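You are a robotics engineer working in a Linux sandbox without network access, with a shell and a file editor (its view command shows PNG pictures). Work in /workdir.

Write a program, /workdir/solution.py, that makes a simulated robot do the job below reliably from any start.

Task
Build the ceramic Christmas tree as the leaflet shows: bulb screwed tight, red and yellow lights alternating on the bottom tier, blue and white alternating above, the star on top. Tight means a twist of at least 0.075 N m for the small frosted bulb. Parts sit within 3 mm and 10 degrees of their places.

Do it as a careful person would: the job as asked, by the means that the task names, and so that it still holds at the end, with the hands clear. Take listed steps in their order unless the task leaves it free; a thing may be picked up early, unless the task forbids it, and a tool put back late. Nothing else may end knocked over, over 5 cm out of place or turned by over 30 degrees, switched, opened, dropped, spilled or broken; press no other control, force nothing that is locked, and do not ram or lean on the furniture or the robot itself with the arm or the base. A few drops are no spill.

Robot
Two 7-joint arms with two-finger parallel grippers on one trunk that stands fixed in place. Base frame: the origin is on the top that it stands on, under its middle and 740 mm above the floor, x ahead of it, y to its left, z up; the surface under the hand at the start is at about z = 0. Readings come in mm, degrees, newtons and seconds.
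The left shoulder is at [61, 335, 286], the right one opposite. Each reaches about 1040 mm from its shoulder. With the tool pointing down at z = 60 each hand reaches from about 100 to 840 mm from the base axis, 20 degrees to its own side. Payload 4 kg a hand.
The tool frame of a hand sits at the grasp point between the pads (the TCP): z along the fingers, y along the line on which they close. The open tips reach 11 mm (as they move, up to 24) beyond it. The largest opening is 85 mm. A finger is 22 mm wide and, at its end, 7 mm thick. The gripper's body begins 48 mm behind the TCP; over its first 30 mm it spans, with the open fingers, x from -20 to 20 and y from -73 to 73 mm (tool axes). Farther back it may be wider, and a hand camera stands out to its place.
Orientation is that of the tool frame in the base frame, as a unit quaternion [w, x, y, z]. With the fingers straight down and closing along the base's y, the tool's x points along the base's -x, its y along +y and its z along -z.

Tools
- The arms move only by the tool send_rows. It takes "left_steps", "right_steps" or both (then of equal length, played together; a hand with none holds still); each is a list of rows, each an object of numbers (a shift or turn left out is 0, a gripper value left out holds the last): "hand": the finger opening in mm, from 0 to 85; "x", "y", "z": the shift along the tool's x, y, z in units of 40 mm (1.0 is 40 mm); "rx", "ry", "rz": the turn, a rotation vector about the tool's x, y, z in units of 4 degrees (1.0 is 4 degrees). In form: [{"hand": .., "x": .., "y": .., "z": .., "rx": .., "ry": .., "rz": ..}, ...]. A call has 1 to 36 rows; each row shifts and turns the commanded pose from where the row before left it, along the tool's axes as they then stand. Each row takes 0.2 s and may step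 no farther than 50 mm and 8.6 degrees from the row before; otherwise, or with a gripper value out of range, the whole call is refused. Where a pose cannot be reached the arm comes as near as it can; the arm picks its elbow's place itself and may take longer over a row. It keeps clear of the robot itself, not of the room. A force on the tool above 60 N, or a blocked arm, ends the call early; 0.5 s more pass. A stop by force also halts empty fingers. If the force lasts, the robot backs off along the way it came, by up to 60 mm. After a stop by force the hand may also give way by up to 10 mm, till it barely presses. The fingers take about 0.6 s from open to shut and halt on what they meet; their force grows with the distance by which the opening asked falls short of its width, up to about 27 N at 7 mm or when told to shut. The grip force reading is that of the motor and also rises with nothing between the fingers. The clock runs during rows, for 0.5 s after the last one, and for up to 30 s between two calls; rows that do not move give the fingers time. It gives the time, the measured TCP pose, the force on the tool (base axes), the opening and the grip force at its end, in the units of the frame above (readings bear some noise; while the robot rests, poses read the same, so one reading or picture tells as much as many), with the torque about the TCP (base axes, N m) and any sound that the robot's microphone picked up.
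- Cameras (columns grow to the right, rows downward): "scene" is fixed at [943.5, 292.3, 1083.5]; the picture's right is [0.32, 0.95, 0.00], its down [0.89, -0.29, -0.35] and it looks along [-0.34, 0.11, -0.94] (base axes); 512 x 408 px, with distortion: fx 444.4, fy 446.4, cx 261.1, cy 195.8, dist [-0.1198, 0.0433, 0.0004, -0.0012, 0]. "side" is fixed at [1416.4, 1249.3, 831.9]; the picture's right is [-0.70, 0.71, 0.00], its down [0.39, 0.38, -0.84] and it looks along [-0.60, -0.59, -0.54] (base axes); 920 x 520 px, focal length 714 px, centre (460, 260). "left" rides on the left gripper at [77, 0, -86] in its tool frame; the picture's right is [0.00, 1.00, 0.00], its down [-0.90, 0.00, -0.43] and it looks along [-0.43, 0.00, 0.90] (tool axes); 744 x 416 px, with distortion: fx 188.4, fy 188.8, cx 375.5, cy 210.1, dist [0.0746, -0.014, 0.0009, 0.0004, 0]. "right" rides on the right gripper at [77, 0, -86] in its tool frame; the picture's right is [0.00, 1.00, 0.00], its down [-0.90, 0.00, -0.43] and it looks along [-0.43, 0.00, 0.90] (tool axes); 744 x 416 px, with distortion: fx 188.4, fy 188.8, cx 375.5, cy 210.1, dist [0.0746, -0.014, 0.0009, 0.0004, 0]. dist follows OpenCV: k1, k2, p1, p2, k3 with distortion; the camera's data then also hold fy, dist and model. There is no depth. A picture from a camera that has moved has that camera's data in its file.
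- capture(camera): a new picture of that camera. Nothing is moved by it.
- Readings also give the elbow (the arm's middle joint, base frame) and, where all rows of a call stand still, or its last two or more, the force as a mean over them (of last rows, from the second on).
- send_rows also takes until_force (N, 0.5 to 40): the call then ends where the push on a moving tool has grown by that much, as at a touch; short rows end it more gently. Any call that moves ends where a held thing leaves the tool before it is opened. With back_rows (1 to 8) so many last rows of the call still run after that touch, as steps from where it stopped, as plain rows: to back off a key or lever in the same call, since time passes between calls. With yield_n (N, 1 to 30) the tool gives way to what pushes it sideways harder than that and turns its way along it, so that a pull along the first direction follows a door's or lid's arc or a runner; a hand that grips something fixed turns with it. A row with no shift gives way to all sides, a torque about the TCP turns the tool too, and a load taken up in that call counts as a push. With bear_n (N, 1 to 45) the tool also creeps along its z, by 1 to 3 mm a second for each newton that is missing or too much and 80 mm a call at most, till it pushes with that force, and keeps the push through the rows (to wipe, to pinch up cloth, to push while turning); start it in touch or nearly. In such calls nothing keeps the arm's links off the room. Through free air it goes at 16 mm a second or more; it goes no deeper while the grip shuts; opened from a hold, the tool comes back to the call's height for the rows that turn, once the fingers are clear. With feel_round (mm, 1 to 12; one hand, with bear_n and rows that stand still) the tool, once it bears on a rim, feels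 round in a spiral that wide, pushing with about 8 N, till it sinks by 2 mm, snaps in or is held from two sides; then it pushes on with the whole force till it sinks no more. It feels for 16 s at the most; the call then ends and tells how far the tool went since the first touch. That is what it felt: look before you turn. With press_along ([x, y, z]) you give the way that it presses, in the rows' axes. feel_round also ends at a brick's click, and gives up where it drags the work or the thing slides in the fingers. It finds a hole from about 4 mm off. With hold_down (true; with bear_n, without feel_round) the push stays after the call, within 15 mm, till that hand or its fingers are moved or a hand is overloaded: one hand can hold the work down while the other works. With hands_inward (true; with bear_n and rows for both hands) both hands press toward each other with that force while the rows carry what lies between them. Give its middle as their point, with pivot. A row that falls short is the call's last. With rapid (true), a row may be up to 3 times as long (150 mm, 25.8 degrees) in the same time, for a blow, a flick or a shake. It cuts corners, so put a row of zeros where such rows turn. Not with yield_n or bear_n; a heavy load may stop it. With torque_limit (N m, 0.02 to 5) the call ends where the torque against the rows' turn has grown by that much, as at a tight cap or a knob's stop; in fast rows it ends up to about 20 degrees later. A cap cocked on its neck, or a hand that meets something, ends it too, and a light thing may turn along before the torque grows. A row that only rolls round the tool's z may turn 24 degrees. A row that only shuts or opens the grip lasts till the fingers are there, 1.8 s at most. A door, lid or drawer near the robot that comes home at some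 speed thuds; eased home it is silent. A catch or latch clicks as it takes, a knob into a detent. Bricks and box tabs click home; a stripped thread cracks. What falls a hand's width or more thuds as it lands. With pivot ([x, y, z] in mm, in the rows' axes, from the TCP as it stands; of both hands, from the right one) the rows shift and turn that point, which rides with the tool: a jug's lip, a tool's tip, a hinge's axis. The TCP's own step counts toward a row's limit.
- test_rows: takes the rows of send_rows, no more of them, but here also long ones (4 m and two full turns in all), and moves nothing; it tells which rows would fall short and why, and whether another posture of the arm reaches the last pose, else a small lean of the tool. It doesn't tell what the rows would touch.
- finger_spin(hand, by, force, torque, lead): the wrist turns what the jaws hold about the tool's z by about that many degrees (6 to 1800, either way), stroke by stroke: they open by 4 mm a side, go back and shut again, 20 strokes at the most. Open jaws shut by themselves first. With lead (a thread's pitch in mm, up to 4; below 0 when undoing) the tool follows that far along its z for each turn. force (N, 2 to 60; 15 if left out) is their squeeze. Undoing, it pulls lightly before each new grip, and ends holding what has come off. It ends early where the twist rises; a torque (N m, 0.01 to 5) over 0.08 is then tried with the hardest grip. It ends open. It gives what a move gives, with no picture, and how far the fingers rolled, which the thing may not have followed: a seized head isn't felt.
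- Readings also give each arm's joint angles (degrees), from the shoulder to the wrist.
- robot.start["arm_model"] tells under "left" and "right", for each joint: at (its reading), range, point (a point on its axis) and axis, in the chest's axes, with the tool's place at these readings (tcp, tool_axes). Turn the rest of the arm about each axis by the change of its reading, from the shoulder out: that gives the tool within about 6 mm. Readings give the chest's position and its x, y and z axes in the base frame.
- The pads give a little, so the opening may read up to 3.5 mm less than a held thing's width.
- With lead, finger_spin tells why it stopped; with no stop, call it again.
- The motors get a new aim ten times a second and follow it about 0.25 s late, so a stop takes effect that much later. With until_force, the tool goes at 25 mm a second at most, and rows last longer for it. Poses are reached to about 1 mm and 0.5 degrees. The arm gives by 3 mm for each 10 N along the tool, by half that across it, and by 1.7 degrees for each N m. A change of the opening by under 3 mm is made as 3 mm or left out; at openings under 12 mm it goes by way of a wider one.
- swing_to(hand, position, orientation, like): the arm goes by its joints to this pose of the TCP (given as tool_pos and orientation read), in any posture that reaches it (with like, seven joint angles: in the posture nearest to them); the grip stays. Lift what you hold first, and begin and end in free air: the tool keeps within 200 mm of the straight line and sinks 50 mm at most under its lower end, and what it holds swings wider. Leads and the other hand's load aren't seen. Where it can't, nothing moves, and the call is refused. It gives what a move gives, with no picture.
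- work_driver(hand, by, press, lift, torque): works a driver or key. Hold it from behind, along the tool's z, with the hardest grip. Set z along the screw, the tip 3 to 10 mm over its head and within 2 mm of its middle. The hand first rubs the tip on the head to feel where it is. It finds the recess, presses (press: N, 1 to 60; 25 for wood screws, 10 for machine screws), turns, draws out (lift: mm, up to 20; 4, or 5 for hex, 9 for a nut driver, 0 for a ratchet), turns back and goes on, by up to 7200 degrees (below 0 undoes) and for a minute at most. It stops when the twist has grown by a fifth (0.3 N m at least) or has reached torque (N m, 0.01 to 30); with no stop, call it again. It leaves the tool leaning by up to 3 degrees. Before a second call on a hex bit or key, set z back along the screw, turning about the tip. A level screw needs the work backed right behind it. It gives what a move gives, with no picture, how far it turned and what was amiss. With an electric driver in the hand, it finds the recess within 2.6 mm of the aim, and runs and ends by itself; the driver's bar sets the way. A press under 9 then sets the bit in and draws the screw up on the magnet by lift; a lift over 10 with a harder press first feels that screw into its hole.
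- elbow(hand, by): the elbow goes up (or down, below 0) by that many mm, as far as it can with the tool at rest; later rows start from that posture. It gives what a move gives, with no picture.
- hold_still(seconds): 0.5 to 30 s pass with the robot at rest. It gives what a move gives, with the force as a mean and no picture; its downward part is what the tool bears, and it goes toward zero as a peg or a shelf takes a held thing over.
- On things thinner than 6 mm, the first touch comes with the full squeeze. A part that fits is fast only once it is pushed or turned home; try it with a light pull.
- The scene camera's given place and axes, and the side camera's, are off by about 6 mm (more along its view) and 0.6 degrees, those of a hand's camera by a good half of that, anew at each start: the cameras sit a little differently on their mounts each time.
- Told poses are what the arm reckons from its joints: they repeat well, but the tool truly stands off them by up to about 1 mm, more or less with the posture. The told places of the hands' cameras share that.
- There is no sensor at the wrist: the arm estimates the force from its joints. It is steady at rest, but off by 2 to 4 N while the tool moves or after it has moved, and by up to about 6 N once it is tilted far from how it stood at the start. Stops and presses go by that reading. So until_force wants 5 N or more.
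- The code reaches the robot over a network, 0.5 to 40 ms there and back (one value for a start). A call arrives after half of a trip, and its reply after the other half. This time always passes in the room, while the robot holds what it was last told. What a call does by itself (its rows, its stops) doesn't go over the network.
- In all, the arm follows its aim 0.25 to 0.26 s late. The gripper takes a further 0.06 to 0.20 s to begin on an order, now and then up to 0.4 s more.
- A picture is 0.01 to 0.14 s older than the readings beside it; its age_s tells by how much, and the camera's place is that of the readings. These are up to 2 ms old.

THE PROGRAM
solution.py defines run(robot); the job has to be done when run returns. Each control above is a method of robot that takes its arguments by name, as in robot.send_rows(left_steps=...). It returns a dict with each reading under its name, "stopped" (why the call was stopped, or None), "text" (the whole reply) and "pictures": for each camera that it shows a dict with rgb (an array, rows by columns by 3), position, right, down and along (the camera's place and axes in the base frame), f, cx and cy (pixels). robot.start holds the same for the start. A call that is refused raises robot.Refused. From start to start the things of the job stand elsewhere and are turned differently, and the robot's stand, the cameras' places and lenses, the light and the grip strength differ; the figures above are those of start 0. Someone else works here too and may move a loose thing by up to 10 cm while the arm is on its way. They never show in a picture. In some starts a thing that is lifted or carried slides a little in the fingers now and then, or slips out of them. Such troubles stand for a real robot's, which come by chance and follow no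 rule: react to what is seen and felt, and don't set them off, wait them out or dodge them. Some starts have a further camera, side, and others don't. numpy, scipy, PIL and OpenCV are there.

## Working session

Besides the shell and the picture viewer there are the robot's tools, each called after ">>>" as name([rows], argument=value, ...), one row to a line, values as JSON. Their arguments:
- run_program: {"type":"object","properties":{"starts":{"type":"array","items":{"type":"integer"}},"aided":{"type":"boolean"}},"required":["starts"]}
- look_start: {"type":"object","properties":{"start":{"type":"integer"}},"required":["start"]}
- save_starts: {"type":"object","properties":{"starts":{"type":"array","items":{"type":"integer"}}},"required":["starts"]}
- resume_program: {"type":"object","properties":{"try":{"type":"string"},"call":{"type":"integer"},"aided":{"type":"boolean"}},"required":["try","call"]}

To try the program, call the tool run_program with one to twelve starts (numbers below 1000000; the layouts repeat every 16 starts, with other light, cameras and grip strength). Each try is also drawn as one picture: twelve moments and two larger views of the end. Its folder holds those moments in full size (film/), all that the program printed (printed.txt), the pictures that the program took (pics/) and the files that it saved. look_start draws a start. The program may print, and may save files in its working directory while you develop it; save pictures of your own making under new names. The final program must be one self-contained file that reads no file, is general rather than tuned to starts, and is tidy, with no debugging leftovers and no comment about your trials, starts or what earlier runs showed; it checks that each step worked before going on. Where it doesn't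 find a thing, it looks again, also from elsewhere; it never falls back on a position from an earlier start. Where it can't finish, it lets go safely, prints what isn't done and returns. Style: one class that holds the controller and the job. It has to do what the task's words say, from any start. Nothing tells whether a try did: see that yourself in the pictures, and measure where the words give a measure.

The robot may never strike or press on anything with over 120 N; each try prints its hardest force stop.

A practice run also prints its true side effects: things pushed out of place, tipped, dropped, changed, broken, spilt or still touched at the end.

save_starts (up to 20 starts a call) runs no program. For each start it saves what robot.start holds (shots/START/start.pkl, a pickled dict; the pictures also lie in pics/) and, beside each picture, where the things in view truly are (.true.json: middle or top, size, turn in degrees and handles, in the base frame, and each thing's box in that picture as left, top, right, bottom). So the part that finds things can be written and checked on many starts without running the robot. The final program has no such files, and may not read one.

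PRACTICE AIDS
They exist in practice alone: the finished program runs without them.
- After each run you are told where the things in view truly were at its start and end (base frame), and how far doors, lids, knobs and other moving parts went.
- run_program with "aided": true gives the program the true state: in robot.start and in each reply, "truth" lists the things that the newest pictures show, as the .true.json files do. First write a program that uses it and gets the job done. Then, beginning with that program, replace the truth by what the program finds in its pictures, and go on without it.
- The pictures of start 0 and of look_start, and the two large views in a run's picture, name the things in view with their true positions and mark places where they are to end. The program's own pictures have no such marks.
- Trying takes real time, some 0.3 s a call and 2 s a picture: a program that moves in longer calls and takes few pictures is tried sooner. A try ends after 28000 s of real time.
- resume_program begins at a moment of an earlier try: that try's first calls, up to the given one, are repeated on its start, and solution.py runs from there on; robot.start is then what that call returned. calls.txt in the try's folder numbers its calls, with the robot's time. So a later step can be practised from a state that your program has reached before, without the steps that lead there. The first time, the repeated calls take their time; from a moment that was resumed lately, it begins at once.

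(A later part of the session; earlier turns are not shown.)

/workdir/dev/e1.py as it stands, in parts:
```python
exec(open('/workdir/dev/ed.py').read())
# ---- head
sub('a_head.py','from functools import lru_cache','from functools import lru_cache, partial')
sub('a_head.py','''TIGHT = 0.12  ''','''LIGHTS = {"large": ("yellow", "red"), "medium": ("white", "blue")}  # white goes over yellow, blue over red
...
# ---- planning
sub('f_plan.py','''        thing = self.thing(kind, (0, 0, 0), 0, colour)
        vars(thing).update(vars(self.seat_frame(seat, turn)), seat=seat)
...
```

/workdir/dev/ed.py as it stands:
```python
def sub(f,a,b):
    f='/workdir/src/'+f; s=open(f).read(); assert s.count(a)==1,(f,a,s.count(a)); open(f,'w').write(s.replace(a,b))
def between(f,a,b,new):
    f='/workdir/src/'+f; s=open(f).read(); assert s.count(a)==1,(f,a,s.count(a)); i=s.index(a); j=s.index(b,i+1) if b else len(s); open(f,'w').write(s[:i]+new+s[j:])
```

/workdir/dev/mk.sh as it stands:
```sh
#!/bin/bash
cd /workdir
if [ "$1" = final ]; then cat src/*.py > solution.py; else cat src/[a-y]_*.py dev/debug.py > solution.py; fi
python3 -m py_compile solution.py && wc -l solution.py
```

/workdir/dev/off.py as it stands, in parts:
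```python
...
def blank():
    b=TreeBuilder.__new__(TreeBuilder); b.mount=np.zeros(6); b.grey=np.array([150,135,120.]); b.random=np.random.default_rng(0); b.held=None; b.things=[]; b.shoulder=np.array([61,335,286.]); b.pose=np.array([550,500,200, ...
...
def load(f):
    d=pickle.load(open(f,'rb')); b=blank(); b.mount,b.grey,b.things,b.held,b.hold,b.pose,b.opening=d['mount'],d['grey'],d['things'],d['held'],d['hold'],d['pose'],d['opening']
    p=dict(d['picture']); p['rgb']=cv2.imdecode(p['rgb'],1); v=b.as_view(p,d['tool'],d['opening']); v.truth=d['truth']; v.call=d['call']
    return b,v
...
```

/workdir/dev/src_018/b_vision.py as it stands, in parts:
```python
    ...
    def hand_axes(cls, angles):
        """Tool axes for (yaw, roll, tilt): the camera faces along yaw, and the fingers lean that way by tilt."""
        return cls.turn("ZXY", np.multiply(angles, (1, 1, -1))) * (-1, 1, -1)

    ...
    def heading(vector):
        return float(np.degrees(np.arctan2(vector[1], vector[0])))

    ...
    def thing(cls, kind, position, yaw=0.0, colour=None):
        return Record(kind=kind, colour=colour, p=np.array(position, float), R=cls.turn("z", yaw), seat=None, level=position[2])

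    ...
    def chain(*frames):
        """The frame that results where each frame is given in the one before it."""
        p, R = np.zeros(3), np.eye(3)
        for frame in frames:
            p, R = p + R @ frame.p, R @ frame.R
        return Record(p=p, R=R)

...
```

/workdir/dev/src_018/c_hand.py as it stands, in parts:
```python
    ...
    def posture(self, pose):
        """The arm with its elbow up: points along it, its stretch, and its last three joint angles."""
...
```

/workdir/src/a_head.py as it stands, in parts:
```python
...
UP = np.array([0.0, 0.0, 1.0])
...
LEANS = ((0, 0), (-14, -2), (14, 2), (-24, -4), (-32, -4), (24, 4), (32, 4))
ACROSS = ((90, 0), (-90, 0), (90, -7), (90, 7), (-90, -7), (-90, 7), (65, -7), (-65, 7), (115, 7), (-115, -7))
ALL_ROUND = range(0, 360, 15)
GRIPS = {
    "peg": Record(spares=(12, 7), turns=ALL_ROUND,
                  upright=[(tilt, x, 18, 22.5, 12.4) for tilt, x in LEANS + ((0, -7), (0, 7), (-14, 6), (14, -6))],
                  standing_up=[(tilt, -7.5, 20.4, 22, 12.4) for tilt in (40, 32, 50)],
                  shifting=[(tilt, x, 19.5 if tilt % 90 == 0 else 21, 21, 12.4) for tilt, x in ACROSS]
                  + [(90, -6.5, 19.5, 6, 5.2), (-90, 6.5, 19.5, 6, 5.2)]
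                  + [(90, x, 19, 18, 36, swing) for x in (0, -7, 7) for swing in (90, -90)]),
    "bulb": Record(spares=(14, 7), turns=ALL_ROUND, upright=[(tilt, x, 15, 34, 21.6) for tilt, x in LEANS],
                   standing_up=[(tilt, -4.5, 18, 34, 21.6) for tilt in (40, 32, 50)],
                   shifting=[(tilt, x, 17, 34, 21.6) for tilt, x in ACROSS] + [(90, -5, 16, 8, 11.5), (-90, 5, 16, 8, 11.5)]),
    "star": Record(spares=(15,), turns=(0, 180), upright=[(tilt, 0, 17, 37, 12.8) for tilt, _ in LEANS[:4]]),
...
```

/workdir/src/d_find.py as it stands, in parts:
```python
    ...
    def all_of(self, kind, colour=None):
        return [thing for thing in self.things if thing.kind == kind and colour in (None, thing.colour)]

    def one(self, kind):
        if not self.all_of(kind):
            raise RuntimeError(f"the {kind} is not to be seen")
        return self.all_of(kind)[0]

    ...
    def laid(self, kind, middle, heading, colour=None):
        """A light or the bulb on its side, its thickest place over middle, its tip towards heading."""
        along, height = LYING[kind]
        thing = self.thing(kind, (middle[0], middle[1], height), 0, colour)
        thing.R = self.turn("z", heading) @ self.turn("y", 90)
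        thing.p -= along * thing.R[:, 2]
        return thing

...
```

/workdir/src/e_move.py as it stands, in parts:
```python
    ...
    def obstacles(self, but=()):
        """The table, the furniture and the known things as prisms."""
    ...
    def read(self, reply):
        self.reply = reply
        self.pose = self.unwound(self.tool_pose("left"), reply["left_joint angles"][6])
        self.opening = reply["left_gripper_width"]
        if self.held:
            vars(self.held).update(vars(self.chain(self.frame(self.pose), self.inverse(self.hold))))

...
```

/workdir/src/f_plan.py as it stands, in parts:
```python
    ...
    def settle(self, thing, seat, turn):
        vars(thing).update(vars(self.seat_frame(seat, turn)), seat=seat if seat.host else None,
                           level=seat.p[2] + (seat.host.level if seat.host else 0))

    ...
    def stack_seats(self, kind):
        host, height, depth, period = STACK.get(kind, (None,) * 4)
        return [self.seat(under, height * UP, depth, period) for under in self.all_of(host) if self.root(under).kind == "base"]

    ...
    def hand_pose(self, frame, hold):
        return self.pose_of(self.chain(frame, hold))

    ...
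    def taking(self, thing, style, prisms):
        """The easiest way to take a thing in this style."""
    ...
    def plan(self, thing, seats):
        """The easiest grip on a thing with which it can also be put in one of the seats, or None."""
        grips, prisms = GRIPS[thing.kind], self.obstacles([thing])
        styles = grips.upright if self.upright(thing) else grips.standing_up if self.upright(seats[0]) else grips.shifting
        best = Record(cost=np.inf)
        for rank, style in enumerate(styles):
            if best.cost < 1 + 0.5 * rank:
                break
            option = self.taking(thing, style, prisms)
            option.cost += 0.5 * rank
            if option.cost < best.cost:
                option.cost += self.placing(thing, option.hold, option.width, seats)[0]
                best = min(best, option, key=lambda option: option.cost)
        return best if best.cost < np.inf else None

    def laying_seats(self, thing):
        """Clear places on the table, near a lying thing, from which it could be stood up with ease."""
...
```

```bash
cd /workdir && export OMP_NUM_THREADS=1; python3 - <<'E'
exec(open('/workdir/dev/off.py').read())
for s,mid,h in ((0,(604,857),137),(0,(742,824),-61),(9,(725,767),-65),(4,(399,571),-90),(5,(656,435),92),(1,(587,693),-59)):
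    b=blank(); b.mount,b.grey,F=pickle.load(open(f'data/found{s}.pkl','rb')); b.things=F
    for t in F: t.level=0
    b.settle(b.one('bulb'),b.stack_seats('bulb')[0],0); b.settle(b.one('large'),b.stack_seats('large')[0],0)
    peg=min(b.all_of('peg'),key=lambda t:np.linalg.norm(t.p[:2]-mid)); vars(peg).update(vars(b.laid('peg',mid,h,peg.colour)))
    seats=b.laying_seats(peg); print(s,mid,h,[(x.p[:2].round(),round(b.heading(x.R[:,2]))) for x in seats])
    pr=b.obstacles([peg])
    print('  take',[round(b.taking(peg,st,pr).cost,1) for st in GRIPS['peg'].shifting])
    for st in GRIPS['peg'].shifting[:2]:
        tilt,x,z,along,w=st; axes=b.hand_axes((0,0,tilt)); hold=b.chain(b.thing(None,(0,0,0),0 if tilt>0 else 180),Record(p=along*UP-axes@(x,0,z),R=axes)); pose=b.hand_pose(peg,hold); print('    ',pose,b.posture(pose)[1:])
E
```

```text
0 (604, 857) 137 [(array([550., 261.]), -90), (array([550., 231.]), -90), (array([520., 231.]), -90), (array([620., 198.]), -120), (array([610., 201.]), -90), (array([580., 201.]), -90)]
  take [inf, inf, inf, inf, inf, inf, inf, inf, inf, inf, inf, inf, inf, inf, inf, inf, inf, inf]
     [604.  857.   25.7 137.    0.   -0. ] (np.float64(754.7878443642293), (np.float64(-2.0564246679949467e-16), np.float64(93.69937610004465), np.float64(94.87037045517366)))
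     [604.  857.   25.7 -43.    0.   -0. ] (np.float64(754.7878443642292), (np.float64(4.684888188863672e-15), np.float64(93.69937610004463), np.float64(-85.12962954482634)))
0 (742, 824) -61 [(array([550., 261.]), -90), (array([550., 231.]), -90), (array([718., 190.]), -150), (array([710., 198.]), -120), (array([520., 231.]), -90), (array([620., 198.]), -120)]
  take [inf, inf, inf, inf, inf, inf, inf, inf, inf, inf, inf, inf, inf, inf, inf, inf, inf, inf]
     [742.  824.   25.7 -61.    0.   -0. ] (np.float64(839.79383779592), (np.float64(-7.390104987786377e-16), np.float64(93.32447158119933), np.float64(-75.31932139135957)))
     [742.  824.   25.7 119.    0.   -0. ] (np.float64(839.79383779592), (np.float64(-7.390104987786377e-16), np.float64(93.32447158119933), np.float64(104.68067860864045)))
9 (725, 767) -65 [(array([550., 519.]), 90), (array([520., 291.]), -90), (array([510., 288.]), -60), (array([490., 291.]), -90), (array([460., 291.]), -90), (array([718., 220.]), -150)]
  take [inf, inf, inf, inf, inf, inf, inf, inf, inf, inf, inf, inf, inf, inf, inf, inf, inf, inf]
     [725.  767.   25.7 -65.    0.   -0. ] (np.float64(793.6571614998506), (np.float64(0.0), np.float64(93.5179654344681), np.float64(-73.95187513002476)))
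     [725.  767.   25.7 115.    0.   -0. ] (np.float64(793.6571614998506), (np.float64(0.0), np.float64(93.5179654344681), np.float64(106.04812486997525)))
4 (399, 571) -90 [(array([670., 411.]), -90), (array([670., 381.]), -90), (array([670., 351.]), -90), (array([710., 378.]), -120), (array([700., 381.]), -90), (array([670., 279.]), 90)]
  take [inf, inf, inf, inf, inf, inf, inf, inf, inf, inf, inf, inf, inf, inf, inf, inf, inf, inf]
     [399.  571.   25.7 -90.    0.   -0. ] (np.float64(415.1044326431603), (np.float64(2.9846965156301646e-15), np.float64(28.04915509886812), np.float64(-47.07629747118676)))
     [399.  571.   25.7  90.    0.   -0. ] (np.float64(415.1044326431603), (np.float64(2.9846965156301646e-15), np.float64(28.04915509886812), np.float64(132.92370252881324)))
5 (656, 435) 92 [(array([700., 441.]), -90), (array([700., 471.]), -90), (array([700., 501.]), -90), (array([520., 291.]), -90), (array([510., 288.]), -60), (array([520., 261.]), -90)]
  take [inf, inf, inf, inf, inf, inf, inf, inf, inf, inf, inf, inf, inf, inf, inf, np.float64(6.2), np.float64(9.1), inf]
     [656.  435.   25.7  92.    0.   -0. ] (np.float64(605.3071038737279), (np.float64(-1.1648337920829321e-15), np.float64(53.77826377311272), np.float64(105.54038180484264)))
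     [656.  435.   25.7 -88.    0.   -0. ] (np.float64(605.3071038737279), (np.float64(-1.1648337920829321e-15), np.float64(53.77826377311272), np.float64(-74.45961819515735)))
1 (587, 693) -59 [(array([550., 201.]), -90), (array([688., 190.]), -150), (array([680., 198.]), -120), (array([718., 190.]), -150), (array([710., 198.]), -120), (array([620., 168.]), -120)]
  take [inf, inf, inf, inf, inf, inf, inf, inf, inf, inf, inf, inf, inf, inf, inf, inf, inf, inf]
     [587.  693.   25.7 -59.    0.   -0. ] (np.float64(638.131404962959), (np.float64(1.130914779645089e-14), np.float64(59.348201174846565), np.float64(-78.7604693060281)))
     [587.  693.   25.7 121.    0.   -0. ] (np.float64(638.131404962959), (np.float64(1.130914779645089e-14), np.float64(59.348201174846565), np.float64(101.23953069397191)))
```

```bash
cd /workdir && export OMP_NUM_THREADS=1; python3 - <<'E'
exec(open('/workdir/dev/ed.py').read())
between('a_head.py','ACROSS = ','ALL_ROUND =','''ACROSS = [(side * tilt, side * x, z) for tilt, x, z in ((90, 0, 19.5), (90, -7, 19.5), (90, 7, 19.5), (65, -7, 21), (115, 7, 21),
                                                        (50, -7.5, 20.6), (130, 7.5, 20.6)) for side in (1, -1)]
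''')
between('a_head.py','                  shifting=[(tilt, x, 19.5 if','    "bulb": Record(spares','''                  shifting=[(tilt, x, z, 21, 12.4) for tilt, x, z in ACROSS]
                  + [(90, -6.5, 19.5, 6, 5.2), (-90, 6.5, 19.5, 6, 5.2)]
                  + [(tilt, x, z - 1, 18, 36, 90) for tilt, x, z in ACROSS]),
''')
sub('a_head.py','shifting=[(tilt, x, 17, 34, 21.6) for tilt, x in ACROSS]','shifting=[(tilt, x, 17, 34, 21.6) for tilt, x, _ in ACROSS]')
sub('f_plan.py','''            if best.cost < 1 + 0.5 * rank:
                break
            option = self.taking(thing, style, prisms)
            option.cost += 0.5 * rank
''','''            if best.cost < 1 + 0.5 * rank:
                break
            option = self.taking(thing, style, prisms)
            option.cost += 0.5 * rank
''')
E
(python3 dev/t9.py 0 1 2 3 4 5 6 7 > /tmp/a.txt &  python3 dev/t9.py 8 9 10 11 12 13 14 15 > /tmp/b.txt; wait); cat /tmp/a.txt /tmp/b.txt
```

```text
0 [604. 857.   0.] 137 [] 1s
1 [587. 693.   0.] -59 [('tray', 13)] 1s
2 [428. 463.   0.] -39 [('large', 29)] 2s
4 [399. 571.   0.] -90 [] 1s
5 [389. 640.   0.] 139 [] 1s
5 [656. 435.   0.] 92 [('large', 26)] 0s
Counter({'lay12.4': 55, 'lay36': 11, 'other': 6, 'none': 6, 'lay5.2': 4, 'large': 2})
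Counter({'lay12.4': 62, 'lay36': 11, 'large': 5, 'other': 4, 'lay5.2': 3})
```

```bash
cd /workdir && dev/mk.sh
```

```text
1491 solution.py
```

>>> run_program(starts=[1,4,7,9,10,13,16,18,21,22,27,31], aided=true)

```text
start 1: the program ran to its end; ended at 682 s after 411 calls; force stops 0; side effects: none; picture: runs/019_start1/film.png
truly, at the start (base frame, mm): white tree base middle [560.0, 461.0, 23.0], turned 96.0 degrees; large tree tier middle [617.0, 107.0, 31.0], turned -88.0 degrees; red peg light middle [465.0, 630.0, 18.0], turned 43.0 degrees; yellow peg light middle [538.0, 805.0, 18.0], turned 15.0 degrees; red peg light middle [650.0, 459.0, 18.0], turned -138.0 degrees; yellow peg light middle [395.0, 511.0, 18.0], turned -179.0 degrees; red peg light middle [574.0, 724.0, 18.0], turned 111.0 degrees; yellow peg light middle [558.0, 564.0, 18.0], turned 171.0 degrees; medium tree tier middle [623.0, 277.0, 29.0], turned 86.0 degrees; blue peg light middle [695.0, 860.0, 18.0], turned 11.0 degrees; white peg light middle [677.0, 549.0, 18.0], turned 69.0 degrees; blue peg light middle [687.0, 588.0, 18.0], turned 141.0 degrees; white peg light middle [693.0, 658.0, 18.0], turned -47.0 degrees; blue peg light middle [719.0, 433.0, 18.0], turned -52.0 degrees; white peg light middle [430.0, 566.0, 18.0], turned 29.0 degrees; pointed tree top middle [460.0, 226.0, 31.0], turned 20.0 degrees
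truly, at the end (base frame, mm): white tree base middle [559.0, 461.0, 23.0], turned 87.0 degrees; large tree tier middle [561.0, 461.0, 63.0], turned -90.0 degrees; red peg light middle [561.0, 390.0, 60.0], turned 103.0 degrees; yellow peg light middle [622.0, 426.0, 60.0], turned 14.0 degrees; red peg light middle [499.0, 496.0, 60.0], turned -16.0 degrees; yellow peg light middle [561.0, 532.0, 60.0], turned 106.0 degrees; red peg light middle [622.0, 497.0, 60.0], turned 127.0 degrees; yellow peg light middle [499.0, 425.0, 60.0], turned -74.0 degrees; medium tree tier middle [560.0, 461.0, 107.0], turned 88.0 degrees; blue peg light middle [559.0, 410.0, 106.0], turned -127.0 degrees; white peg light middle [562.0, 511.0, 106.0], turned 52.0 degrees; blue peg light middle [516.0, 488.0, 106.0], turned -84.0 degrees; white peg light middle [515.0, 436.0, 106.0], turned 163.0 degrees; blue peg light middle [605.0, 485.0, 106.0], turned -51.0 degrees; white peg light middle [604.0, 434.0, 106.0], turned -93.0 degrees; pointed tree top middle [561.0, 460.0, 152.0], turned 28.0 degrees
The tree is built.

start 4: the program ran to its end; ended at 1002 s after 655 calls; force stops 0; side effects: ct tip broken; picture: runs/019_start4/film.png
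truly, at the start (base frame, mm): white tree base middle [550.0, 445.0, 23.0], turned 90.0 degrees; large tree tier middle [498.0, 63.0, 31.0], turned -95.0 degrees; red peg light middle [649.0, 529.0, 18.0], turned 45.0 degrees; yellow peg light middle [632.0, 460.0, 18.0], turned 43.0 degrees; red peg light middle [704.0, 600.0, 18.0], turned -60.0 degrees; yellow peg light middle [450.0, 425.0, 18.0], turned 107.0 degrees; red peg light middle [664.0, 809.0, 18.0], turned -135.0 degrees; yellow peg light middle [415.0, 591.0, 18.0], turned 10.0 degrees; medium tree tier middle [561.0, 250.0, 29.0], turned 18.0 degrees; blue peg light middle [706.0, 844.0, 18.0], turned 40.0 degrees; white peg light middle [560.0, 531.0, 18.0], turned 20.0 degrees; blue peg light middle [741.0, 414.0, 18.0], turned 34.0 degrees; white peg light middle [685.0, 548.0, 18.0], turned -159.0 degrees; blue peg light middle [458.0, 515.0, 18.0], turned 53.0 degrees; white peg light middle [724.0, 506.0, 18.0], turned 162.0 degrees; pointed tree top middle [429.0, 262.0, 31.0], turned -179.0 degrees
truly, at the end (base frame, mm): white tree base middle [551.0, 446.0, 23.0], turned 85.0 degrees; large tree tier middle [551.0, 446.0, 63.0], turned -105.0 degrees; red peg light middle [482.0, 428.0, 60.0], turned -16.0 degrees; yellow peg light middle [500.0, 496.0, 60.0], turned 135.0 degrees; red peg light middle [569.0, 514.0, 60.0], turned 2.0 degrees; yellow peg light middle [532.0, 377.0, 60.0], turned 43.0 degrees; red peg light middle [600.0, 396.0, 60.0], turned 104.0 degrees; yellow peg light middle [619.0, 465.0, 60.0], turned 54.0 degrees; medium tree tier middle [550.0, 447.0, 107.0], turned 16.0 degrees; blue peg light middle [501.0, 433.0, 106.0], turned -139.0 degrees; white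 peg light middle [537.0, 398.0, 106.0], turned -17.0 degrees; blue peg light middle [563.0, 496.0, 106.0], turned 156.0 degrees; white peg light middle [708.0, 523.0, 6.0], turned -56.0 degrees; blue peg light middle [586.0, 412.0, 106.0], turned 51.0 degrees; white peg light middle [514.0, 482.0, 106.0], turned -75.0 degrees; pointed tree top middle [15076.0, 7857.0, -60755.0], turned -54.0 degrees
Trouble: the large slipped out of the fingers.
Trouble: the star doesn't stand in its place.
Trouble: a part is not to be seen.
Trouble: a part is not to be seen.
Trouble: a part is not to be seen.
Trouble: a part is not to be seen.
Trouble: a part is not to be seen.
Trouble: a part is not to be seen.
Trouble: a part is not to be seen.
Not done: setting on the star, checking the tree.

start 7: the program ran to its end; ended at 684 s after 414 calls; force stops 0; side effects: none; picture: runs/019_start7/film.png
truly, at the start (base frame, mm): white tree base middle [487.0, 419.0, 23.0], turned 98.0 degrees; large tree tier middle [607.0, 91.0, 31.0], turned 18.0 degrees; red peg light middle [714.0, 561.0, 6.0], turned 92.0 degrees; yellow peg light middle [539.0, 779.0, 18.0], turned -8.0 degrees; red peg light middle [733.0, 494.0, 18.0], turned 48.0 degrees; yellow peg light middle [639.0, 480.0, 18.0], turned -128.0 degrees; red peg light middle [524.0, 583.0, 18.0], turned -49.0 degrees; yellow peg light middle [568.0, 729.0, 18.0], turned -11.0 degrees; medium tree tier middle [629.0, 286.0, 29.0], turned 86.0 degrees; blue peg light middle [615.0, 816.0, 18.0], turned 21.0 degrees; white peg light middle [441.0, 632.0, 18.0], turned -92.0 degrees; blue peg light middle [498.0, 788.0, 18.0], turned 91.0 degrees; white peg light middle [465.0, 634.0, 18.0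], turned -1.0 degrees; blue peg light middle [715.0, 783.0, 18.0], turned 65.0 degrees; white peg light middle [640.0, 534.0, 18.0], turned -90.0 degrees; pointed tree top middle [486.0, 287.0, 31.0], turned -102.0 degrees
truly, at the end (base frame, mm): white tree base middle [487.0, 419.0, 23.0], turned 93.0 degrees; large tree tier middle [488.0, 418.0, 63.0], turned 15.0 degrees; red peg light middle [419.0, 400.0, 60.0], turned -152.0 degrees; yellow peg light middle [556.0, 437.0, 60.0], turned 67.0 degrees; red peg light middle [506.0, 487.0, 60.0], turned 168.0 degrees; yellow peg light middle [470.0, 350.0, 60.0], turned -128.0 degrees; red peg light middle [538.0, 368.0, 60.0], turned -109.0 degrees; yellow peg light middle [437.0, 468.0, 60.0], turned -41.0 degrees; medium tree tier middle [488.0, 417.0, 107.0], turned 75.0 degrees; blue peg light middle [501.0, 466.0, 106.0], turned 53.0 degrees; white peg light middle [474.0, 367.0, 106.0], turned -137.0 degrees; blue peg light middle [524.0, 381.0, 106.0], turned 105.0 degrees; white peg light middle [451.0, 453.0, 106.0], turned -45.0 degrees; blue peg light middle [438.0, 403.0, 106.0], turned -116.0 degrees; white peg light middle [536.0, 430.0, 106.0], turned -74.0 degrees; pointed tree top middle [487.0, 418.0, 152.0], turned -105.0 degrees
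The tree is built.

start 9: the program ran to its end; ended at 658 s after 396 calls; force stops 0; side effects: none; picture: runs/019_start9/film.png
truly, at the start (base frame, mm): white tree base middle [667.0, 485.0, 23.0], turned -7.0 degrees; large tree tier middle [542.0, 93.0, 31.0], turned -101.0 degrees; red peg light middle [525.0, 488.0, 18.0], turned 71.0 degrees; yellow peg light middle [582.0, 862.0, 18.0], turned 23.0 degrees; red peg light middle [445.0, 578.0, 18.0], turned 105.0 degrees; yellow peg light middle [576.0, 460.0, 18.0], turned 21.0 degrees; red peg light middle [631.0, 858.0, 18.0], turned 147.0 degrees; yellow peg light middle [742.0, 639.0, 18.0], turned 87.0 degrees; medium tree tier middle [626.0, 307.0, 29.0], turned -10.0 degrees; blue peg light middle [405.0, 396.0, 18.0], turned 9.0 degrees; white peg light middle [432.0, 513.0, 18.0], turned 135.0 degrees; blue peg light middle [555.0, 781.0, 18.0], turned -22.0 degrees; white peg light middle [433.0, 708.0, 18.0], turned -7.0 degrees; blue peg light middle [706.0, 753.0, 18.0], turned -27.0 degrees; white peg light middle [710.0, 575.0, 18.0], turned 177.0 degrees; pointed tree top middle [479.0, 356.0, 31.0], turned 169.0 degrees
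truly, at the end (base frame, mm): white tree base middle [667.0, 485.0, 23.0], turned -13.0 degrees; large tree tier middle [668.0, 486.0, 63.0], turned -105.0 degrees; red peg light middle [649.0, 417.0, 60.0], turned 132.0 degrees; yellow peg light middle [718.0, 436.0, 60.0], turned -68.0 degrees; red peg light middle [618.0, 536.0, 60.0], turned -14.0 degrees; yellow peg light middle [599.0, 468.0, 60.0], turned 96.0 degrees; red peg light middle [736.0, 504.0, 60.0], turned 148.0 degrees; yellow peg light middle [686.0, 555.0, 60.0], turned 148.0 degrees; medium tree tier middle [669.0, 487.0, 107.0], turned 16.0 degrees; blue peg light middle [633.0, 523.0, 106.0], turned 56.0 degrees; white peg light middle [682.0, 536.0, 106.0], turned 122.0 degrees; blue peg light middle [656.0, 437.0, 106.0], turned -141.0 degrees; white peg light middle [705.0, 451.0, 106.0], turned -144.0 degrees; blue peg light middle [718.0, 501.0, 106.0], turned -43.0 degrees; white peg light middle [620.0, 473.0, 106.0], turned -146.0 degrees; pointed tree top middle [668.0, 488.0, 152.0], turned -134.0 degrees
The tree is built.

start 10: the program ran to its end; ended at 690 s after 414 calls; force stops 0; side effects: none; picture: runs/019_start10/film.png
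truly, at the start (base frame, mm): white tree base middle [561.0, 436.0, 23.0], turned 83.0 degrees; large tree tier middle [596.0, 78.0, 31.0], turned -173.0 degrees; red peg light middle [510.0, 794.0, 18.0], turned 17.0 degrees; yellow peg light middle [584.0, 522.0, 18.0], turned 32.0 degrees; red peg light middle [705.0, 663.0, 18.0], turned -125.0 degrees; yellow peg light middle [614.0, 843.0, 18.0], turned -56.0 degrees; red peg light middle [692.0, 471.0, 18.0], turned 0.0 degrees; yellow peg light middle [573.0, 765.0, 18.0], turned 118.0 degrees; medium tree tier middle [609.0, 249.0, 29.0], turned -8.0 degrees; blue peg light middle [728.0, 694.0, 18.0], turned 118.0 degrees; white peg light middle [439.0, 706.0, 18.0], turned 13.0 degrees; blue peg light middle [629.0, 805.0, 18.0], turned -176.0 degrees; white peg light middle [427.0, 612.0, 18.0], turned -144.0 degrees; blue peg light middle [472.0, 586.0, 18.0], turned 76.0 degrees; white peg light middle [466.0, 759.0, 18.0], turned 71.0 degrees; pointed tree top middle [450.0, 242.0, 31.0], turned -130.0 degrees
truly, at the end (base frame, mm): white tree base middle [560.0, 437.0, 23.0], turned 65.0 degrees; large tree tier middle [561.0, 438.0, 63.0], turned -179.0 degrees; red peg light middle [490.0, 438.0, 60.0], turned 76.0 degrees; yellow peg light middle [526.0, 377.0, 60.0], turned -12.0 degrees; red peg light middle [597.0, 377.0, 60.0], turned 158.0 degrees; yellow peg light middle [525.0, 499.0, 60.0], turned 50.0 degrees; red peg light middle [595.0, 501.0, 60.0], turned 0.0 degrees; yellow peg light middle [631.0, 439.0, 60.0], turned 135.0 degrees; medium tree tier middle [561.0, 439.0, 107.0], turned 0.0 degrees; blue peg light middle [586.0, 395.0, 106.0], turned 0.0 degrees; white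 peg light middle [611.0, 439.0, 106.0], turned -107.0 degrees; blue peg light middle [510.0, 439.0, 106.0], turned -62.0 degrees; white peg light middle [535.0, 484.0, 106.0], turned -131.0 degrees; blue peg light middle [586.0, 484.0, 106.0], turned 62.0 degrees; white peg light middle [535.0, 396.0, 106.0], turned 131.0 degrees; pointed tree top middle [560.0, 439.0, 152.0], turned -120.0 degrees
Trouble: the base isn't where it was.
Trouble: the medium isn't where it was.
The tree is built.

start 13: the program ran to its end; ended at 1018 s after 630 calls; force stops 0; side effects: none; picture: runs/019_start13/film.png
truly, at the start (base frame, mm): white tree base middle [522.0, 434.0, 23.0], turned -93.0 degrees; large tree tier middle [621.0, 85.0, 31.0], turned 86.0 degrees; red peg light middle [576.0, 831.0, 18.0], turned -79.0 degrees; yellow peg light middle [442.0, 577.0, 18.0], turned -121.0 degrees; red peg light middle [557.0, 537.0, 18.0], turned -4.0 degrees; yellow peg light middle [420.0, 643.0, 18.0], turned 110.0 degrees; red peg light middle [721.0, 465.0, 18.0], turned -8.0 degrees; yellow peg light middle [536.0, 584.0, 18.0], turned 79.0 degrees; medium tree tier middle [624.0, 267.0, 29.0], turned -26.0 degrees; blue peg light middle [708.0, 838.0, 18.0], turned 21.0 degrees; white peg light middle [705.0, 665.0, 18.0], turned 74.0 degrees; blue peg light middle [563.0, 755.0, 18.0], turned -78.0 degrees; white peg light middle [410.0, 545.0, 18.0], turned 126.0 degrees; blue peg light middle [652.0, 521.0, 18.0], turned -39.0 degrees; white peg light middle [687.0, 618.0, 6.0], turned 100.0 degrees; pointed tree top middle [472.0, 281.0, 31.0], turned -44.0 degrees
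truly, at the end (base frame, mm): white tree base middle [523.0, 434.0, 23.0], turned -103.0 degrees; large tree tier middle [523.0, 434.0, 63.0], turned 90.0 degrees; red peg light middle [522.0, 506.0, 60.0], turned -50.0 degrees; yellow peg light middle [584.0, 471.0, 60.0], turned -1.0 degrees; red peg light middle [462.0, 399.0, 60.0], turned -43.0 degrees; yellow peg light middle [462.0, 469.0, 60.0], turned 49.0 degrees; red peg light middle [585.0, 399.0, 60.0], turned -6.0 degrees; yellow peg light middle [523.0, 364.0, 60.0], turned 81.0 degrees; medium tree tier middle [524.0, 435.0, 107.0], turned -30.0 degrees; blue peg light middle [708.0, 838.0, 18.0], turned 21.0 degrees; white peg light middle [501.0, 569.0, 6.0], turned 51.0 degrees; blue peg light middle [563.0, 755.0, 18.0], turned -78.0 degrees; white peg light middle [479.0, 460.0, 106.0], turned 67.0 degrees; blue peg light middle [652.0, 521.0, 18.0], turned -39.0 degrees; white peg light middle [687.0, 618.0, 6.0], turned 100.0 degrees; pointed tree top middle [472.0, 281.0, 31.0], turned -44.0 degrees
Trouble: the bulb isn't where it was.
Trouble: the base isn't where it was.
Trouble: the peg slipped out of the fingers.
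Trouble: the tree is not to be seen.
Trouble: the tree is not to be seen.
Trouble: the tree is not to be seen.
Trouble: the tree is not to be seen.
Trouble: the tree is not to be seen.
Trouble: the tree is not to be seen.
Trouble: the tree is not to be seen.
Trouble: the tree is not to be seen.
Trouble: the tree is not to be seen.
Trouble: the tree is not to be seen.
Trouble: the tree is not to be seen.
Trouble: the tree is not to be seen.
Trouble: the tree is not to be seen.
Not done: finding the tree, setting the white lights, setting the blue lights, setting on the top, setting on the star, checking the tree.

start 16: the program ran to its end; ended at 637 s after 385 calls; force stops 0; side effects: none; picture: runs/019_start16/film.png
truly, at the start (base frame, mm): white tree base middle [532.0, 460.0, 23.0], turned 81.0 degrees; large tree tier middle [551.0, 87.0, 31.0], turned 116.0 degrees; red peg light middle [431.0, 517.0, 18.0], turned -16.0 degrees; yellow peg light middle [615.0, 845.0, 18.0], turned -97.0 degrees; red peg light middle [482.0, 579.0, 18.0], turned -79.0 degrees; yellow peg light middle [711.0, 495.0, 18.0], turned 82.0 degrees; red peg light middle [466.0, 783.0, 18.0], turned 57.0 degrees; yellow peg light middle [690.0, 461.0, 18.0], turned 4.0 degrees; medium tree tier middle [648.0, 283.0, 29.0], turned 106.0 degrees; blue peg light middle [534.0, 358.0, 18.0], turned 169.0 degrees; white peg light middle [473.0, 746.0, 18.0], turned 178.0 degrees; blue peg light middle [713.0, 837.0, 18.0], turned -55.0 degrees; white peg light middle [692.0, 649.0, 18.0], turned 158.0 degrees; blue peg light middle [741.0, 545.0, 18.0], turned -157.0 degrees; white peg light middle [741.0, 454.0, 18.0], turned -99.0 degrees; pointed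 tree top middle [455.0, 273.0, 31.0], turned 47.0 degrees
truly, at the end (base frame, mm): white tree base middle [533.0, 460.0, 23.0], turned 75.0 degrees; large tree tier middle [533.0, 461.0, 63.0], turned 136.0 degrees; red peg light middle [601.0, 480.0, 60.0], turned -1.0 degrees; yellow peg light middle [465.0, 442.0, 60.0], turned 85.0 degrees; red peg light middle [516.0, 392.0, 60.0], turned -18.0 degrees; yellow peg light middle [552.0, 530.0, 60.0], turned -157.0 degrees; red peg light middle [482.0, 510.0, 60.0], turned 118.0 degrees; yellow peg light middle [584.0, 411.0, 60.0], turned 50.0 degrees; medium tree tier middle [535.0, 461.0, 107.0], turned 75.0 degrees; blue peg light middle [522.0, 412.0, 106.0], turned 110.0 degrees; white peg light middle [485.0, 448.0, 106.0], turned -123.0 degrees; blue peg light middle [499.0, 497.0, 106.0], turned 62.0 degrees; white peg light middle [571.0, 425.0, 106.0], turned 114.0 degrees; blue peg light middle [584.0, 475.0, 106.0], turned -158.0 degrees; white peg light middle [548.0, 510.0, 106.0], turned -103.0 degrees; pointed tree top middle [534.0, 460.0, 152.0], turned 45.0 degrees
The tree is built.

start 18: the program ran to its end; ended at 636 s after 383 calls; force stops 0; side effects: none; picture: runs/019_start18/film.png
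truly, at the start (base frame, mm): white tree base middle [537.0, 458.0, 23.0], turned 90.0 degrees; large tree tier middle [530.0, 114.0, 31.0], turned 86.0 degrees; red peg light middle [502.0, 576.0, 18.0], turned -61.0 degrees; yellow peg light middle [568.0, 665.0, 18.0], turned 71.0 degrees; red peg light middle [435.0, 510.0, 18.0], turned -68.0 degrees; yellow peg light middle [457.0, 662.0, 18.0], turned -145.0 degrees; red peg light middle [425.0, 627.0, 18.0], turned -91.0 degrees; yellow peg light middle [454.0, 558.0, 18.0], turned -152.0 degrees; medium tree tier middle [617.0, 297.0, 29.0], turned 77.0 degrees; blue peg light middle [705.0, 429.0, 18.0], turned -159.0 degrees; white peg light middle [734.0, 366.0, 18.0], turned 26.0 degrees; blue peg light middle [704.0, 602.0, 18.0], turned 146.0 degrees; white peg light middle [688.0, 483.0, 18.0], turned -145.0 degrees; blue peg light middle [621.0, 545.0, 18.0], turned -33.0 degrees; white peg light middle [621.0, 832.0, 18.0], turned 49.0 degrees; pointed tree top middle [469.0, 306.0, 31.0], turned 126.0 degrees
truly, at the end (base frame, mm): white tree base middle [535.0, 457.0, 23.0], turned 82.0 degrees; large tree tier middle [535.0, 456.0, 63.0], turned 105.0 degrees; red peg light middle [604.0, 437.0, 60.0], turned 179.0 degrees; yellow peg light middle [586.0, 506.0, 60.0], turned 147.0 degrees; red peg light middle [518.0, 525.0, 60.0], turned -99.0 degrees; yellow peg light middle [467.0, 475.0, 60.0], turned -25.0 degrees; red peg light middle [485.0, 406.0, 60.0], turned -30.0 degrees; yellow peg light middle [554.0, 388.0, 60.0], turned -138.0 degrees; medium tree tier middle [537.0, 456.0, 107.0], turned 42.0 degrees; blue peg light middle [526.0, 505.0, 106.0], turned -49.0 degrees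; white peg light middle [547.0, 405.0, 106.0], turned -95.0 degrees; blue peg light middle [499.0, 422.0, 106.0], turned 7.0 degrees; white peg light middle [575.0, 489.0, 106.0], turned -116.0 degrees; blue peg light middle [585.0, 440.0, 106.0], turned 25.0 degrees; white peg light middle [489.0, 471.0, 106.0], turned 136.0 degrees; pointed tree top middle [537.0, 455.0, 152.0], turned 132.0 degrees
Trouble: the medium slipped out of the fingers.
The tree is built.

start 21: the program ran to its end; ended at 623 s after 372 calls; force stops 0; side effects: none; picture: runs/019_start21/film.png
truly, at the start (base frame, mm): white tree base middle [559.0, 481.0, 23.0], turned 72.0 degrees; large tree tier middle [520.0, 101.0, 31.0], turned -167.0 degrees; red peg light middle [457.0, 691.0, 18.0], turned -64.0 degrees; yellow peg light middle [409.0, 610.0, 18.0], turned -134.0 degrees; red peg light middle [457.0, 459.0, 18.0], turned -106.0 degrees; yellow peg light middle [690.0, 542.0, 18.0], turned -149.0 degrees; red peg light middle [681.0, 662.0, 18.0], turned -106.0 degrees; yellow peg light middle [489.0, 794.0, 18.0], turned -80.0 degrees; medium tree tier middle [635.0, 292.0, 29.0], turned 92.0 degrees; blue peg light middle [432.0, 723.0, 18.0], turned -58.0 degrees; white peg light middle [671.0, 426.0, 18.0], turned -158.0 degrees; blue peg light middle [697.0, 835.0, 18.0], turned 121.0 degrees; white peg light middle [453.0, 539.0, 18.0], turned 108.0 degrees; blue peg light middle [722.0, 634.0, 18.0], turned -106.0 degrees; white peg light middle [467.0, 756.0, 18.0], turned 17.0 degrees; pointed tree top middle [452.0, 342.0, 31.0], turned 100.0 degrees
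truly, at the end (base frame, mm): white tree base middle [558.0, 481.0, 23.0], turned 65.0 degrees; large tree tier middle [558.0, 481.0, 63.0], turned -164.0 degrees; red peg light middle [489.0, 462.0, 60.0], turned -108.0 degrees; yellow peg light middle [506.0, 531.0, 60.0], turned -148.0 degrees; red peg light middle [609.0, 432.0, 60.0], turned -151.0 degrees; yellow peg light middle [540.0, 413.0, 60.0], turned -164.0 degrees; red peg light middle [575.0, 550.0, 60.0], turned -47.0 degrees; yellow peg light middle [625.0, 500.0, 60.0], turned -21.0 degrees; medium tree tier middle [556.0, 481.0, 107.0], turned 74.0 degrees; blue peg light middle [570.0, 530.0, 106.0], turned -122.0 degrees; white peg light middle [605.0, 494.0, 106.0], turned -99.0 degrees; blue peg light middle [506.0, 469.0, 106.0], turned -59.0 degrees; white peg light middle [542.0, 432.0, 106.0], turned 64.0 degrees; blue peg light middle [592.0, 445.0, 106.0], turned 137.0 degrees; white peg light middle [521.0, 518.0, 106.0], turned 122.0 degrees; pointed tree top middle [557.0, 482.0, 152.0], turned 104.0 degrees
The tree is built.

start 22: the program ran to its end; ended at 681 s after 403 calls; force stops 0; side effects: none; picture: runs/019_start22/film.png
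truly, at the start (base frame, mm): white tree base middle [548.0, 454.0, 23.0], turned 84.0 degrees; large tree tier middle [605.0, 82.0, 31.0], turned -168.0 degrees; red peg light middle [424.0, 367.0, 18.0], turned 71.0 degrees; yellow peg light middle [408.0, 550.0, 18.0], turned -34.0 degrees; red peg light middle [409.0, 499.0, 18.0], turned 142.0 degrees; yellow peg light middle [637.0, 396.0, 18.0], turned 64.0 degrees; red peg light middle [473.0, 667.0, 18.0], turned 38.0 degrees; yellow peg light middle [703.0, 759.0, 18.0], turned -134.0 degrees; medium tree tier middle [618.0, 291.0, 29.0], turned 72.0 degrees; blue peg light middle [488.0, 556.0, 18.0], turned -159.0 degrees; white peg light middle [446.0, 589.0, 18.0], turned -84.0 degrees; blue peg light middle [475.0, 769.0, 18.0], turned 52.0 degrees; white peg light middle [651.0, 470.0, 18.0], turned -70.0 degrees; blue peg light middle [711.0, 850.0, 18.0], turned -65.0 degrees; white peg light middle [655.0, 856.0, 18.0], turned 17.0 degrees; pointed tree top middle [469.0, 249.0, 31.0], turned 106.0 degrees
truly, at the end (base frame, mm): white tree base middle [548.0, 454.0, 23.0], turned 75.0 degrees; large tree tier middle [549.0, 455.0, 63.0], turned -165.0 degrees; red peg light middle [600.0, 405.0, 60.0], turned 10.0 degrees; yellow peg light middle [499.0, 505.0, 60.0], turned -47.0 degrees; red peg light middle [481.0, 436.0, 60.0], turned 141.0 degrees; yellow peg light middle [618.0, 473.0, 60.0], turned 152.0 degrees; red peg light middle [567.0, 524.0, 60.0], turned -22.0 degrees; yellow peg light middle [531.0, 386.0, 60.0], turned 108.0 degrees; medium tree tier middle [550.0, 455.0, 107.0], turned 73.0 degrees; blue peg light middle [585.0, 418.0, 106.0], turned -148.0 degrees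; white peg light middle [536.0, 405.0, 106.0], turned -131.0 degrees; blue peg light middle [565.0, 503.0, 106.0], turned 173.0 degrees; white peg light middle [600.0, 466.0, 106.0], turned -175.0 degrees; blue peg light middle [501.0, 443.0, 106.0], turned 98.0 degrees; white peg light middle [515.0, 492.0, 106.0], turned 105.0 degrees; pointed tree top middle [550.0, 453.0, 152.0], turned 103.0 degrees
Trouble: there is no clear way for the hand.
The tree is built.

start 27: the program ran to its end; ended at 737 s after 446 calls; force stops 0; side effects: none; picture: runs/019_start27/film.png
truly, at the start (base frame, mm): white tree base middle [494.0, 479.0, 23.0], turned -170.0 degrees; large tree tier middle [585.0, 79.0, 31.0], turned -103.0 degrees; red peg light middle [694.0, 451.0, 18.0], turned -37.0 degrees; yellow peg light middle [627.0, 520.0, 18.0], turned 88.0 degrees; red peg light middle [649.0, 444.0, 18.0], turned -14.0 degrees; yellow peg light middle [401.0, 512.0, 18.0], turned -143.0 degrees; red peg light middle [580.0, 849.0, 18.0], turned 134.0 degrees; yellow peg light middle [640.0, 542.0, 6.0], turned 176.0 degrees; medium tree tier middle [631.0, 298.0, 29.0], turned 78.0 degrees; blue peg light middle [584.0, 701.0, 18.0], turned 125.0 degrees; white peg light middle [563.0, 790.0, 18.0], turned 171.0 degrees; blue peg light middle [695.0, 817.0, 18.0], turned -85.0 degrees; white peg light middle [655.0, 408.0, 18.0], turned -5.0 degrees; blue peg light middle [458.0, 588.0, 18.0], turned -141.0 degrees; white peg light middle [532.0, 573.0, 18.0], turned 104.0 degrees; pointed tree top middle [480.0, 245.0, 31.0], turned 1.0 degrees
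truly, at the end (base frame, mm): white tree base middle [495.0, 480.0, 23.0], turned -177.0 degrees; large tree tier middle [496.0, 480.0, 63.0], turned -105.0 degrees; red peg light middle [514.0, 549.0, 60.0], turned 82.0 degrees; yellow peg light middle [477.0, 412.0, 60.0], turned 74.0 degrees; red peg light middle [545.0, 429.0, 60.0], turned -14.0 degrees; yellow peg light middle [565.0, 498.0, 60.0], turned 126.0 degrees; red peg light middle [426.0, 462.0, 60.0], turned -65.0 degrees; yellow peg light middle [446.0, 530.0, 60.0], turned 62.0 degrees; medium tree tier middle [495.0, 480.0, 107.0], turned 76.0 degrees; blue peg light middle [507.0, 529.0, 106.0], turned -112.0 degrees; white peg light middle [458.0, 515.0, 106.0], turned -94.0 degrees; blue peg light middle [446.0, 466.0, 106.0], turned 95.0 degrees; white peg light middle [544.0, 494.0, 106.0], turned -4.0 degrees; blue peg light middle [532.0, 444.0, 106.0], turned -140.0 degrees; white peg light middle [483.0, 431.0, 106.0], turned 44.0 degrees; pointed tree top middle [495.0, 479.0, 152.0], turned 16.0 degrees
The tree is built.

start 31: the program ran to its end; ended at 592 s after 346 calls; force stops 0; side effects: none; picture: runs/019_start31/film.png
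truly, at the start (base frame, mm): white tree base middle [517.0, 467.0, 23.0], turned -90.0 degrees; large tree tier middle [542.0, 97.0, 31.0], turned 145.0 degrees; red peg light middle [541.0, 582.0, 18.0], turned 56.0 degrees; yellow peg light middle [691.0, 508.0, 18.0], turned 150.0 degrees; red peg light middle [431.0, 593.0, 18.0], turned -171.0 degrees; yellow peg light middle [658.0, 835.0, 18.0], turned -22.0 degrees; red peg light middle [481.0, 735.0, 18.0], turned -164.0 degrees; yellow peg light middle [679.0, 473.0, 18.0], turned -88.0 degrees; medium tree tier middle [643.0, 322.0, 29.0], turned 104.0 degrees; blue peg light middle [738.0, 657.0, 18.0], turned -144.0 degrees; white peg light middle [397.0, 511.0, 18.0], turned -101.0 degrees; blue peg light middle [542.0, 839.0, 18.0], turned -101.0 degrees; white peg light middle [581.0, 698.0, 18.0], turned 159.0 degrees; blue peg light middle [624.0, 529.0, 18.0], turned -110.0 degrees; white peg light middle [569.0, 790.0, 18.0], turned 178.0 degrees; pointed tree top middle [457.0, 336.0, 31.0], turned -174.0 degrees
truly, at the end (base frame, mm): white tree base middle [518.0, 467.0, 23.0], turned -94.0 degrees; large tree tier middle [518.0, 466.0, 63.0], turned 150.0 degrees; red peg light middle [457.0, 431.0, 60.0], turned -5.0 degrees; yellow peg light middle [580.0, 501.0, 60.0], turned -89.0 degrees; red peg light middle [519.0, 537.0, 60.0], turned 173.0 degrees; yellow peg light middle [457.0, 501.0, 60.0], turned 98.0 degrees; red peg light middle [579.0, 431.0, 60.0], turned 166.0 degrees; yellow peg light middle [518.0, 395.0, 60.0], turned -89.0 degrees; medium tree tier middle [518.0, 466.0, 107.0], turned 90.0 degrees; blue peg light middle [738.0, 657.0, 18.0], turned -144.0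 degrees; white peg light middle [397.0, 511.0, 18.0], turned -101.0 degrees; blue peg light middle [542.0, 839.0, 18.0], turned -101.0 degrees; white peg light middle [563.0, 492.0, 106.0], turned -171.0 degrees; blue peg light middle [661.0, 590.0, 29.0], turned -107.0 degrees; white peg light middle [519.0, 415.0, 106.0], turned 97.0 degrees; pointed tree top middle [457.0, 336.0, 31.0], turned -174.0 degrees
Trouble: the peg offers no grip.
Trouble: the peg offers no grip.
Trouble: the peg offers no grip.
Trouble: the peg offers no grip.
Trouble: the peg offers no grip.
Trouble: the peg isn't where it was.
Trouble: the peg didn't come between the fingers.
Trouble: the peg offers no grip.
Trouble: the peg offers no grip.
Not done: setting the white lights, setting the blue lights, setting on the top, setting on the star, checking the tree.
```

```bash
cd /workdir; sed -n '/PICK top/,$p' runs/019_start4/log.txt | cut -c1-200 | head -40
```

```text
[642|383] PICK top [429.3 263.1   0. ]  pose [ 429.  263.   70. -164.    0.   -0.] cost 0.1 open 37.6
[645|386]   v79 refit top seen 0.92/2.0 d [ 0.1  0.1 -0.2] [0.  0.  0.3] err [ 0.4  1.3 -0.2] truetilt 0
[654|393]   v80 held top seen 0.98/2.5 d [ 0.2 -0.1 -0.3] [-0.   0.1 -0.1] err [0.5 0.4 0.2] truetilt 0 w 17.3
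[654|393]   v80 refit medium seen 1.00/2.4 d [ 0.3 -0.  -0.3] [ 0.   0.  -0.1] err [0.5 1.2 0. ] truetilt 0
[656|395]   v81 held top seen 0.98/2.4 d [ 0.8 -0.1  3.7] [0.1 0.1 0.2] err [1.1 0.9 1.7] truetilt 1 w 17.3
[656|395]   insert medium [ 552.  447.  197. -149.    0.    0.] j [-31.  34. -30.  81.  18.  70. -31.]
[661|397]     poke at [0.3 0.1 0.9] False
[663|400]   v82 refit top seen 0.91/2.2 d [-0.6 -0.   0.3] [0.  0.  0.3] err [0.9 0.2 0.8] truetilt 0
[663|400] PICK star [511.7 725.4  10. ]  pose [ 512.  725.   64. -115.    0.   -0.] cost 0.2 open 27.8
[667|403]   v83 refit star seen 0.99/1.9 d [-0.1 -1.9  0. ] [0.  0.  0.7] 
[678|410]   v84 held star seen 0.63/1.2 d [0.  1.  0.1] [-0.4  0.2 -0. ]  w 12.7
[678|410]   v84 refit top seen 0.93/2.3 d [-0.1  0.3 -0.2] [ 0.   0.  -0.3] err [0.8 0.6 0.6] truetilt 0
[678|410]   insert top [ 550.  448.  226. -104.   -0.    0.] j [-24.  30. -18.  76.  10.  75. -70.]
[683|412]     poke at [ 0.   0.3 -0.8] False
[686|415]   v85 confirm star seen 0.46/0.8 d [0.3 0.9 0. ] 
[686|415] TROUBLE the star doesn't stand in its place [ 550.2  448.5  268.1 -104.3   -0.5    0.1] j [-25.  30. -19.  75.  10.  77. -70.]
[688|416] SOUND heard: thud, thud, thud
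[689|417] SOUND heard: crash
[694|425] STOCK 3 missing [('star', None)] cpu 1 []
[741|461] STOCK 11 missing [('star', None)] cpu 1 []
[741|461] TROUBLE a part is not to be seen [ 550.   757.1  163.6 -239.9    0.1   -8.4] j [-48.  57.  -8.  43.  -2.  83. 103.]
[784|493] STOCK 11 missing [('star', None)] cpu 1 []
[784|493] TROUBLE a part is not to be seen [ 534.3  730.6  164.2 -209.6    0.1   -7.7] j [-53.  49. -21.  60.   9.  70.  66.]
[826|526] STOCK 11 missing [('star', None)] cpu 1 []
[826|526] TROUBLE a part is not to be seen [ 552.7  682.9  164.6 -240.2    0.    -8. ] j [-52.  51. -29.  59.  15.  74.  88.]
[870|559] STOCK 11 missing [('star', None)] cpu 1 []
[870|559] TROUBLE a part is not to be seen [ 564.4  718.7  163.8 -239.8    0.3   -8.1] j [-45.  54. -10.  49.   0.  79.  99.]
[912|592] STOCK 11 missing [('star', None)] cpu 1 []
[912|592] TROUBLE a part is not to be seen [ 548.8  755.7  164.5 -240.    -0.2   -8.2] j [-48.  56.  -8.  44.  -1.  82. 103.]
[957|625] STOCK 11 missing [('star', None)] cpu 1 []
[957|625] TROUBLE a part is not to be seen [ 591.3  675.1  164.9 -269.9    0.2   -7.4] j [-42.  57. -18.  43.   8.  85. 120.]
[999|655] STOCK 11 missing [('star', None)] cpu 1 []
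[999|655] TROUBLE a part is not to be seen [ 569.5  675.3  164.2 -269.6    0.    -7.9] j [-44.  54. -17.  50.   7.  82. 121.]
[1002|656] END cpu 93
```

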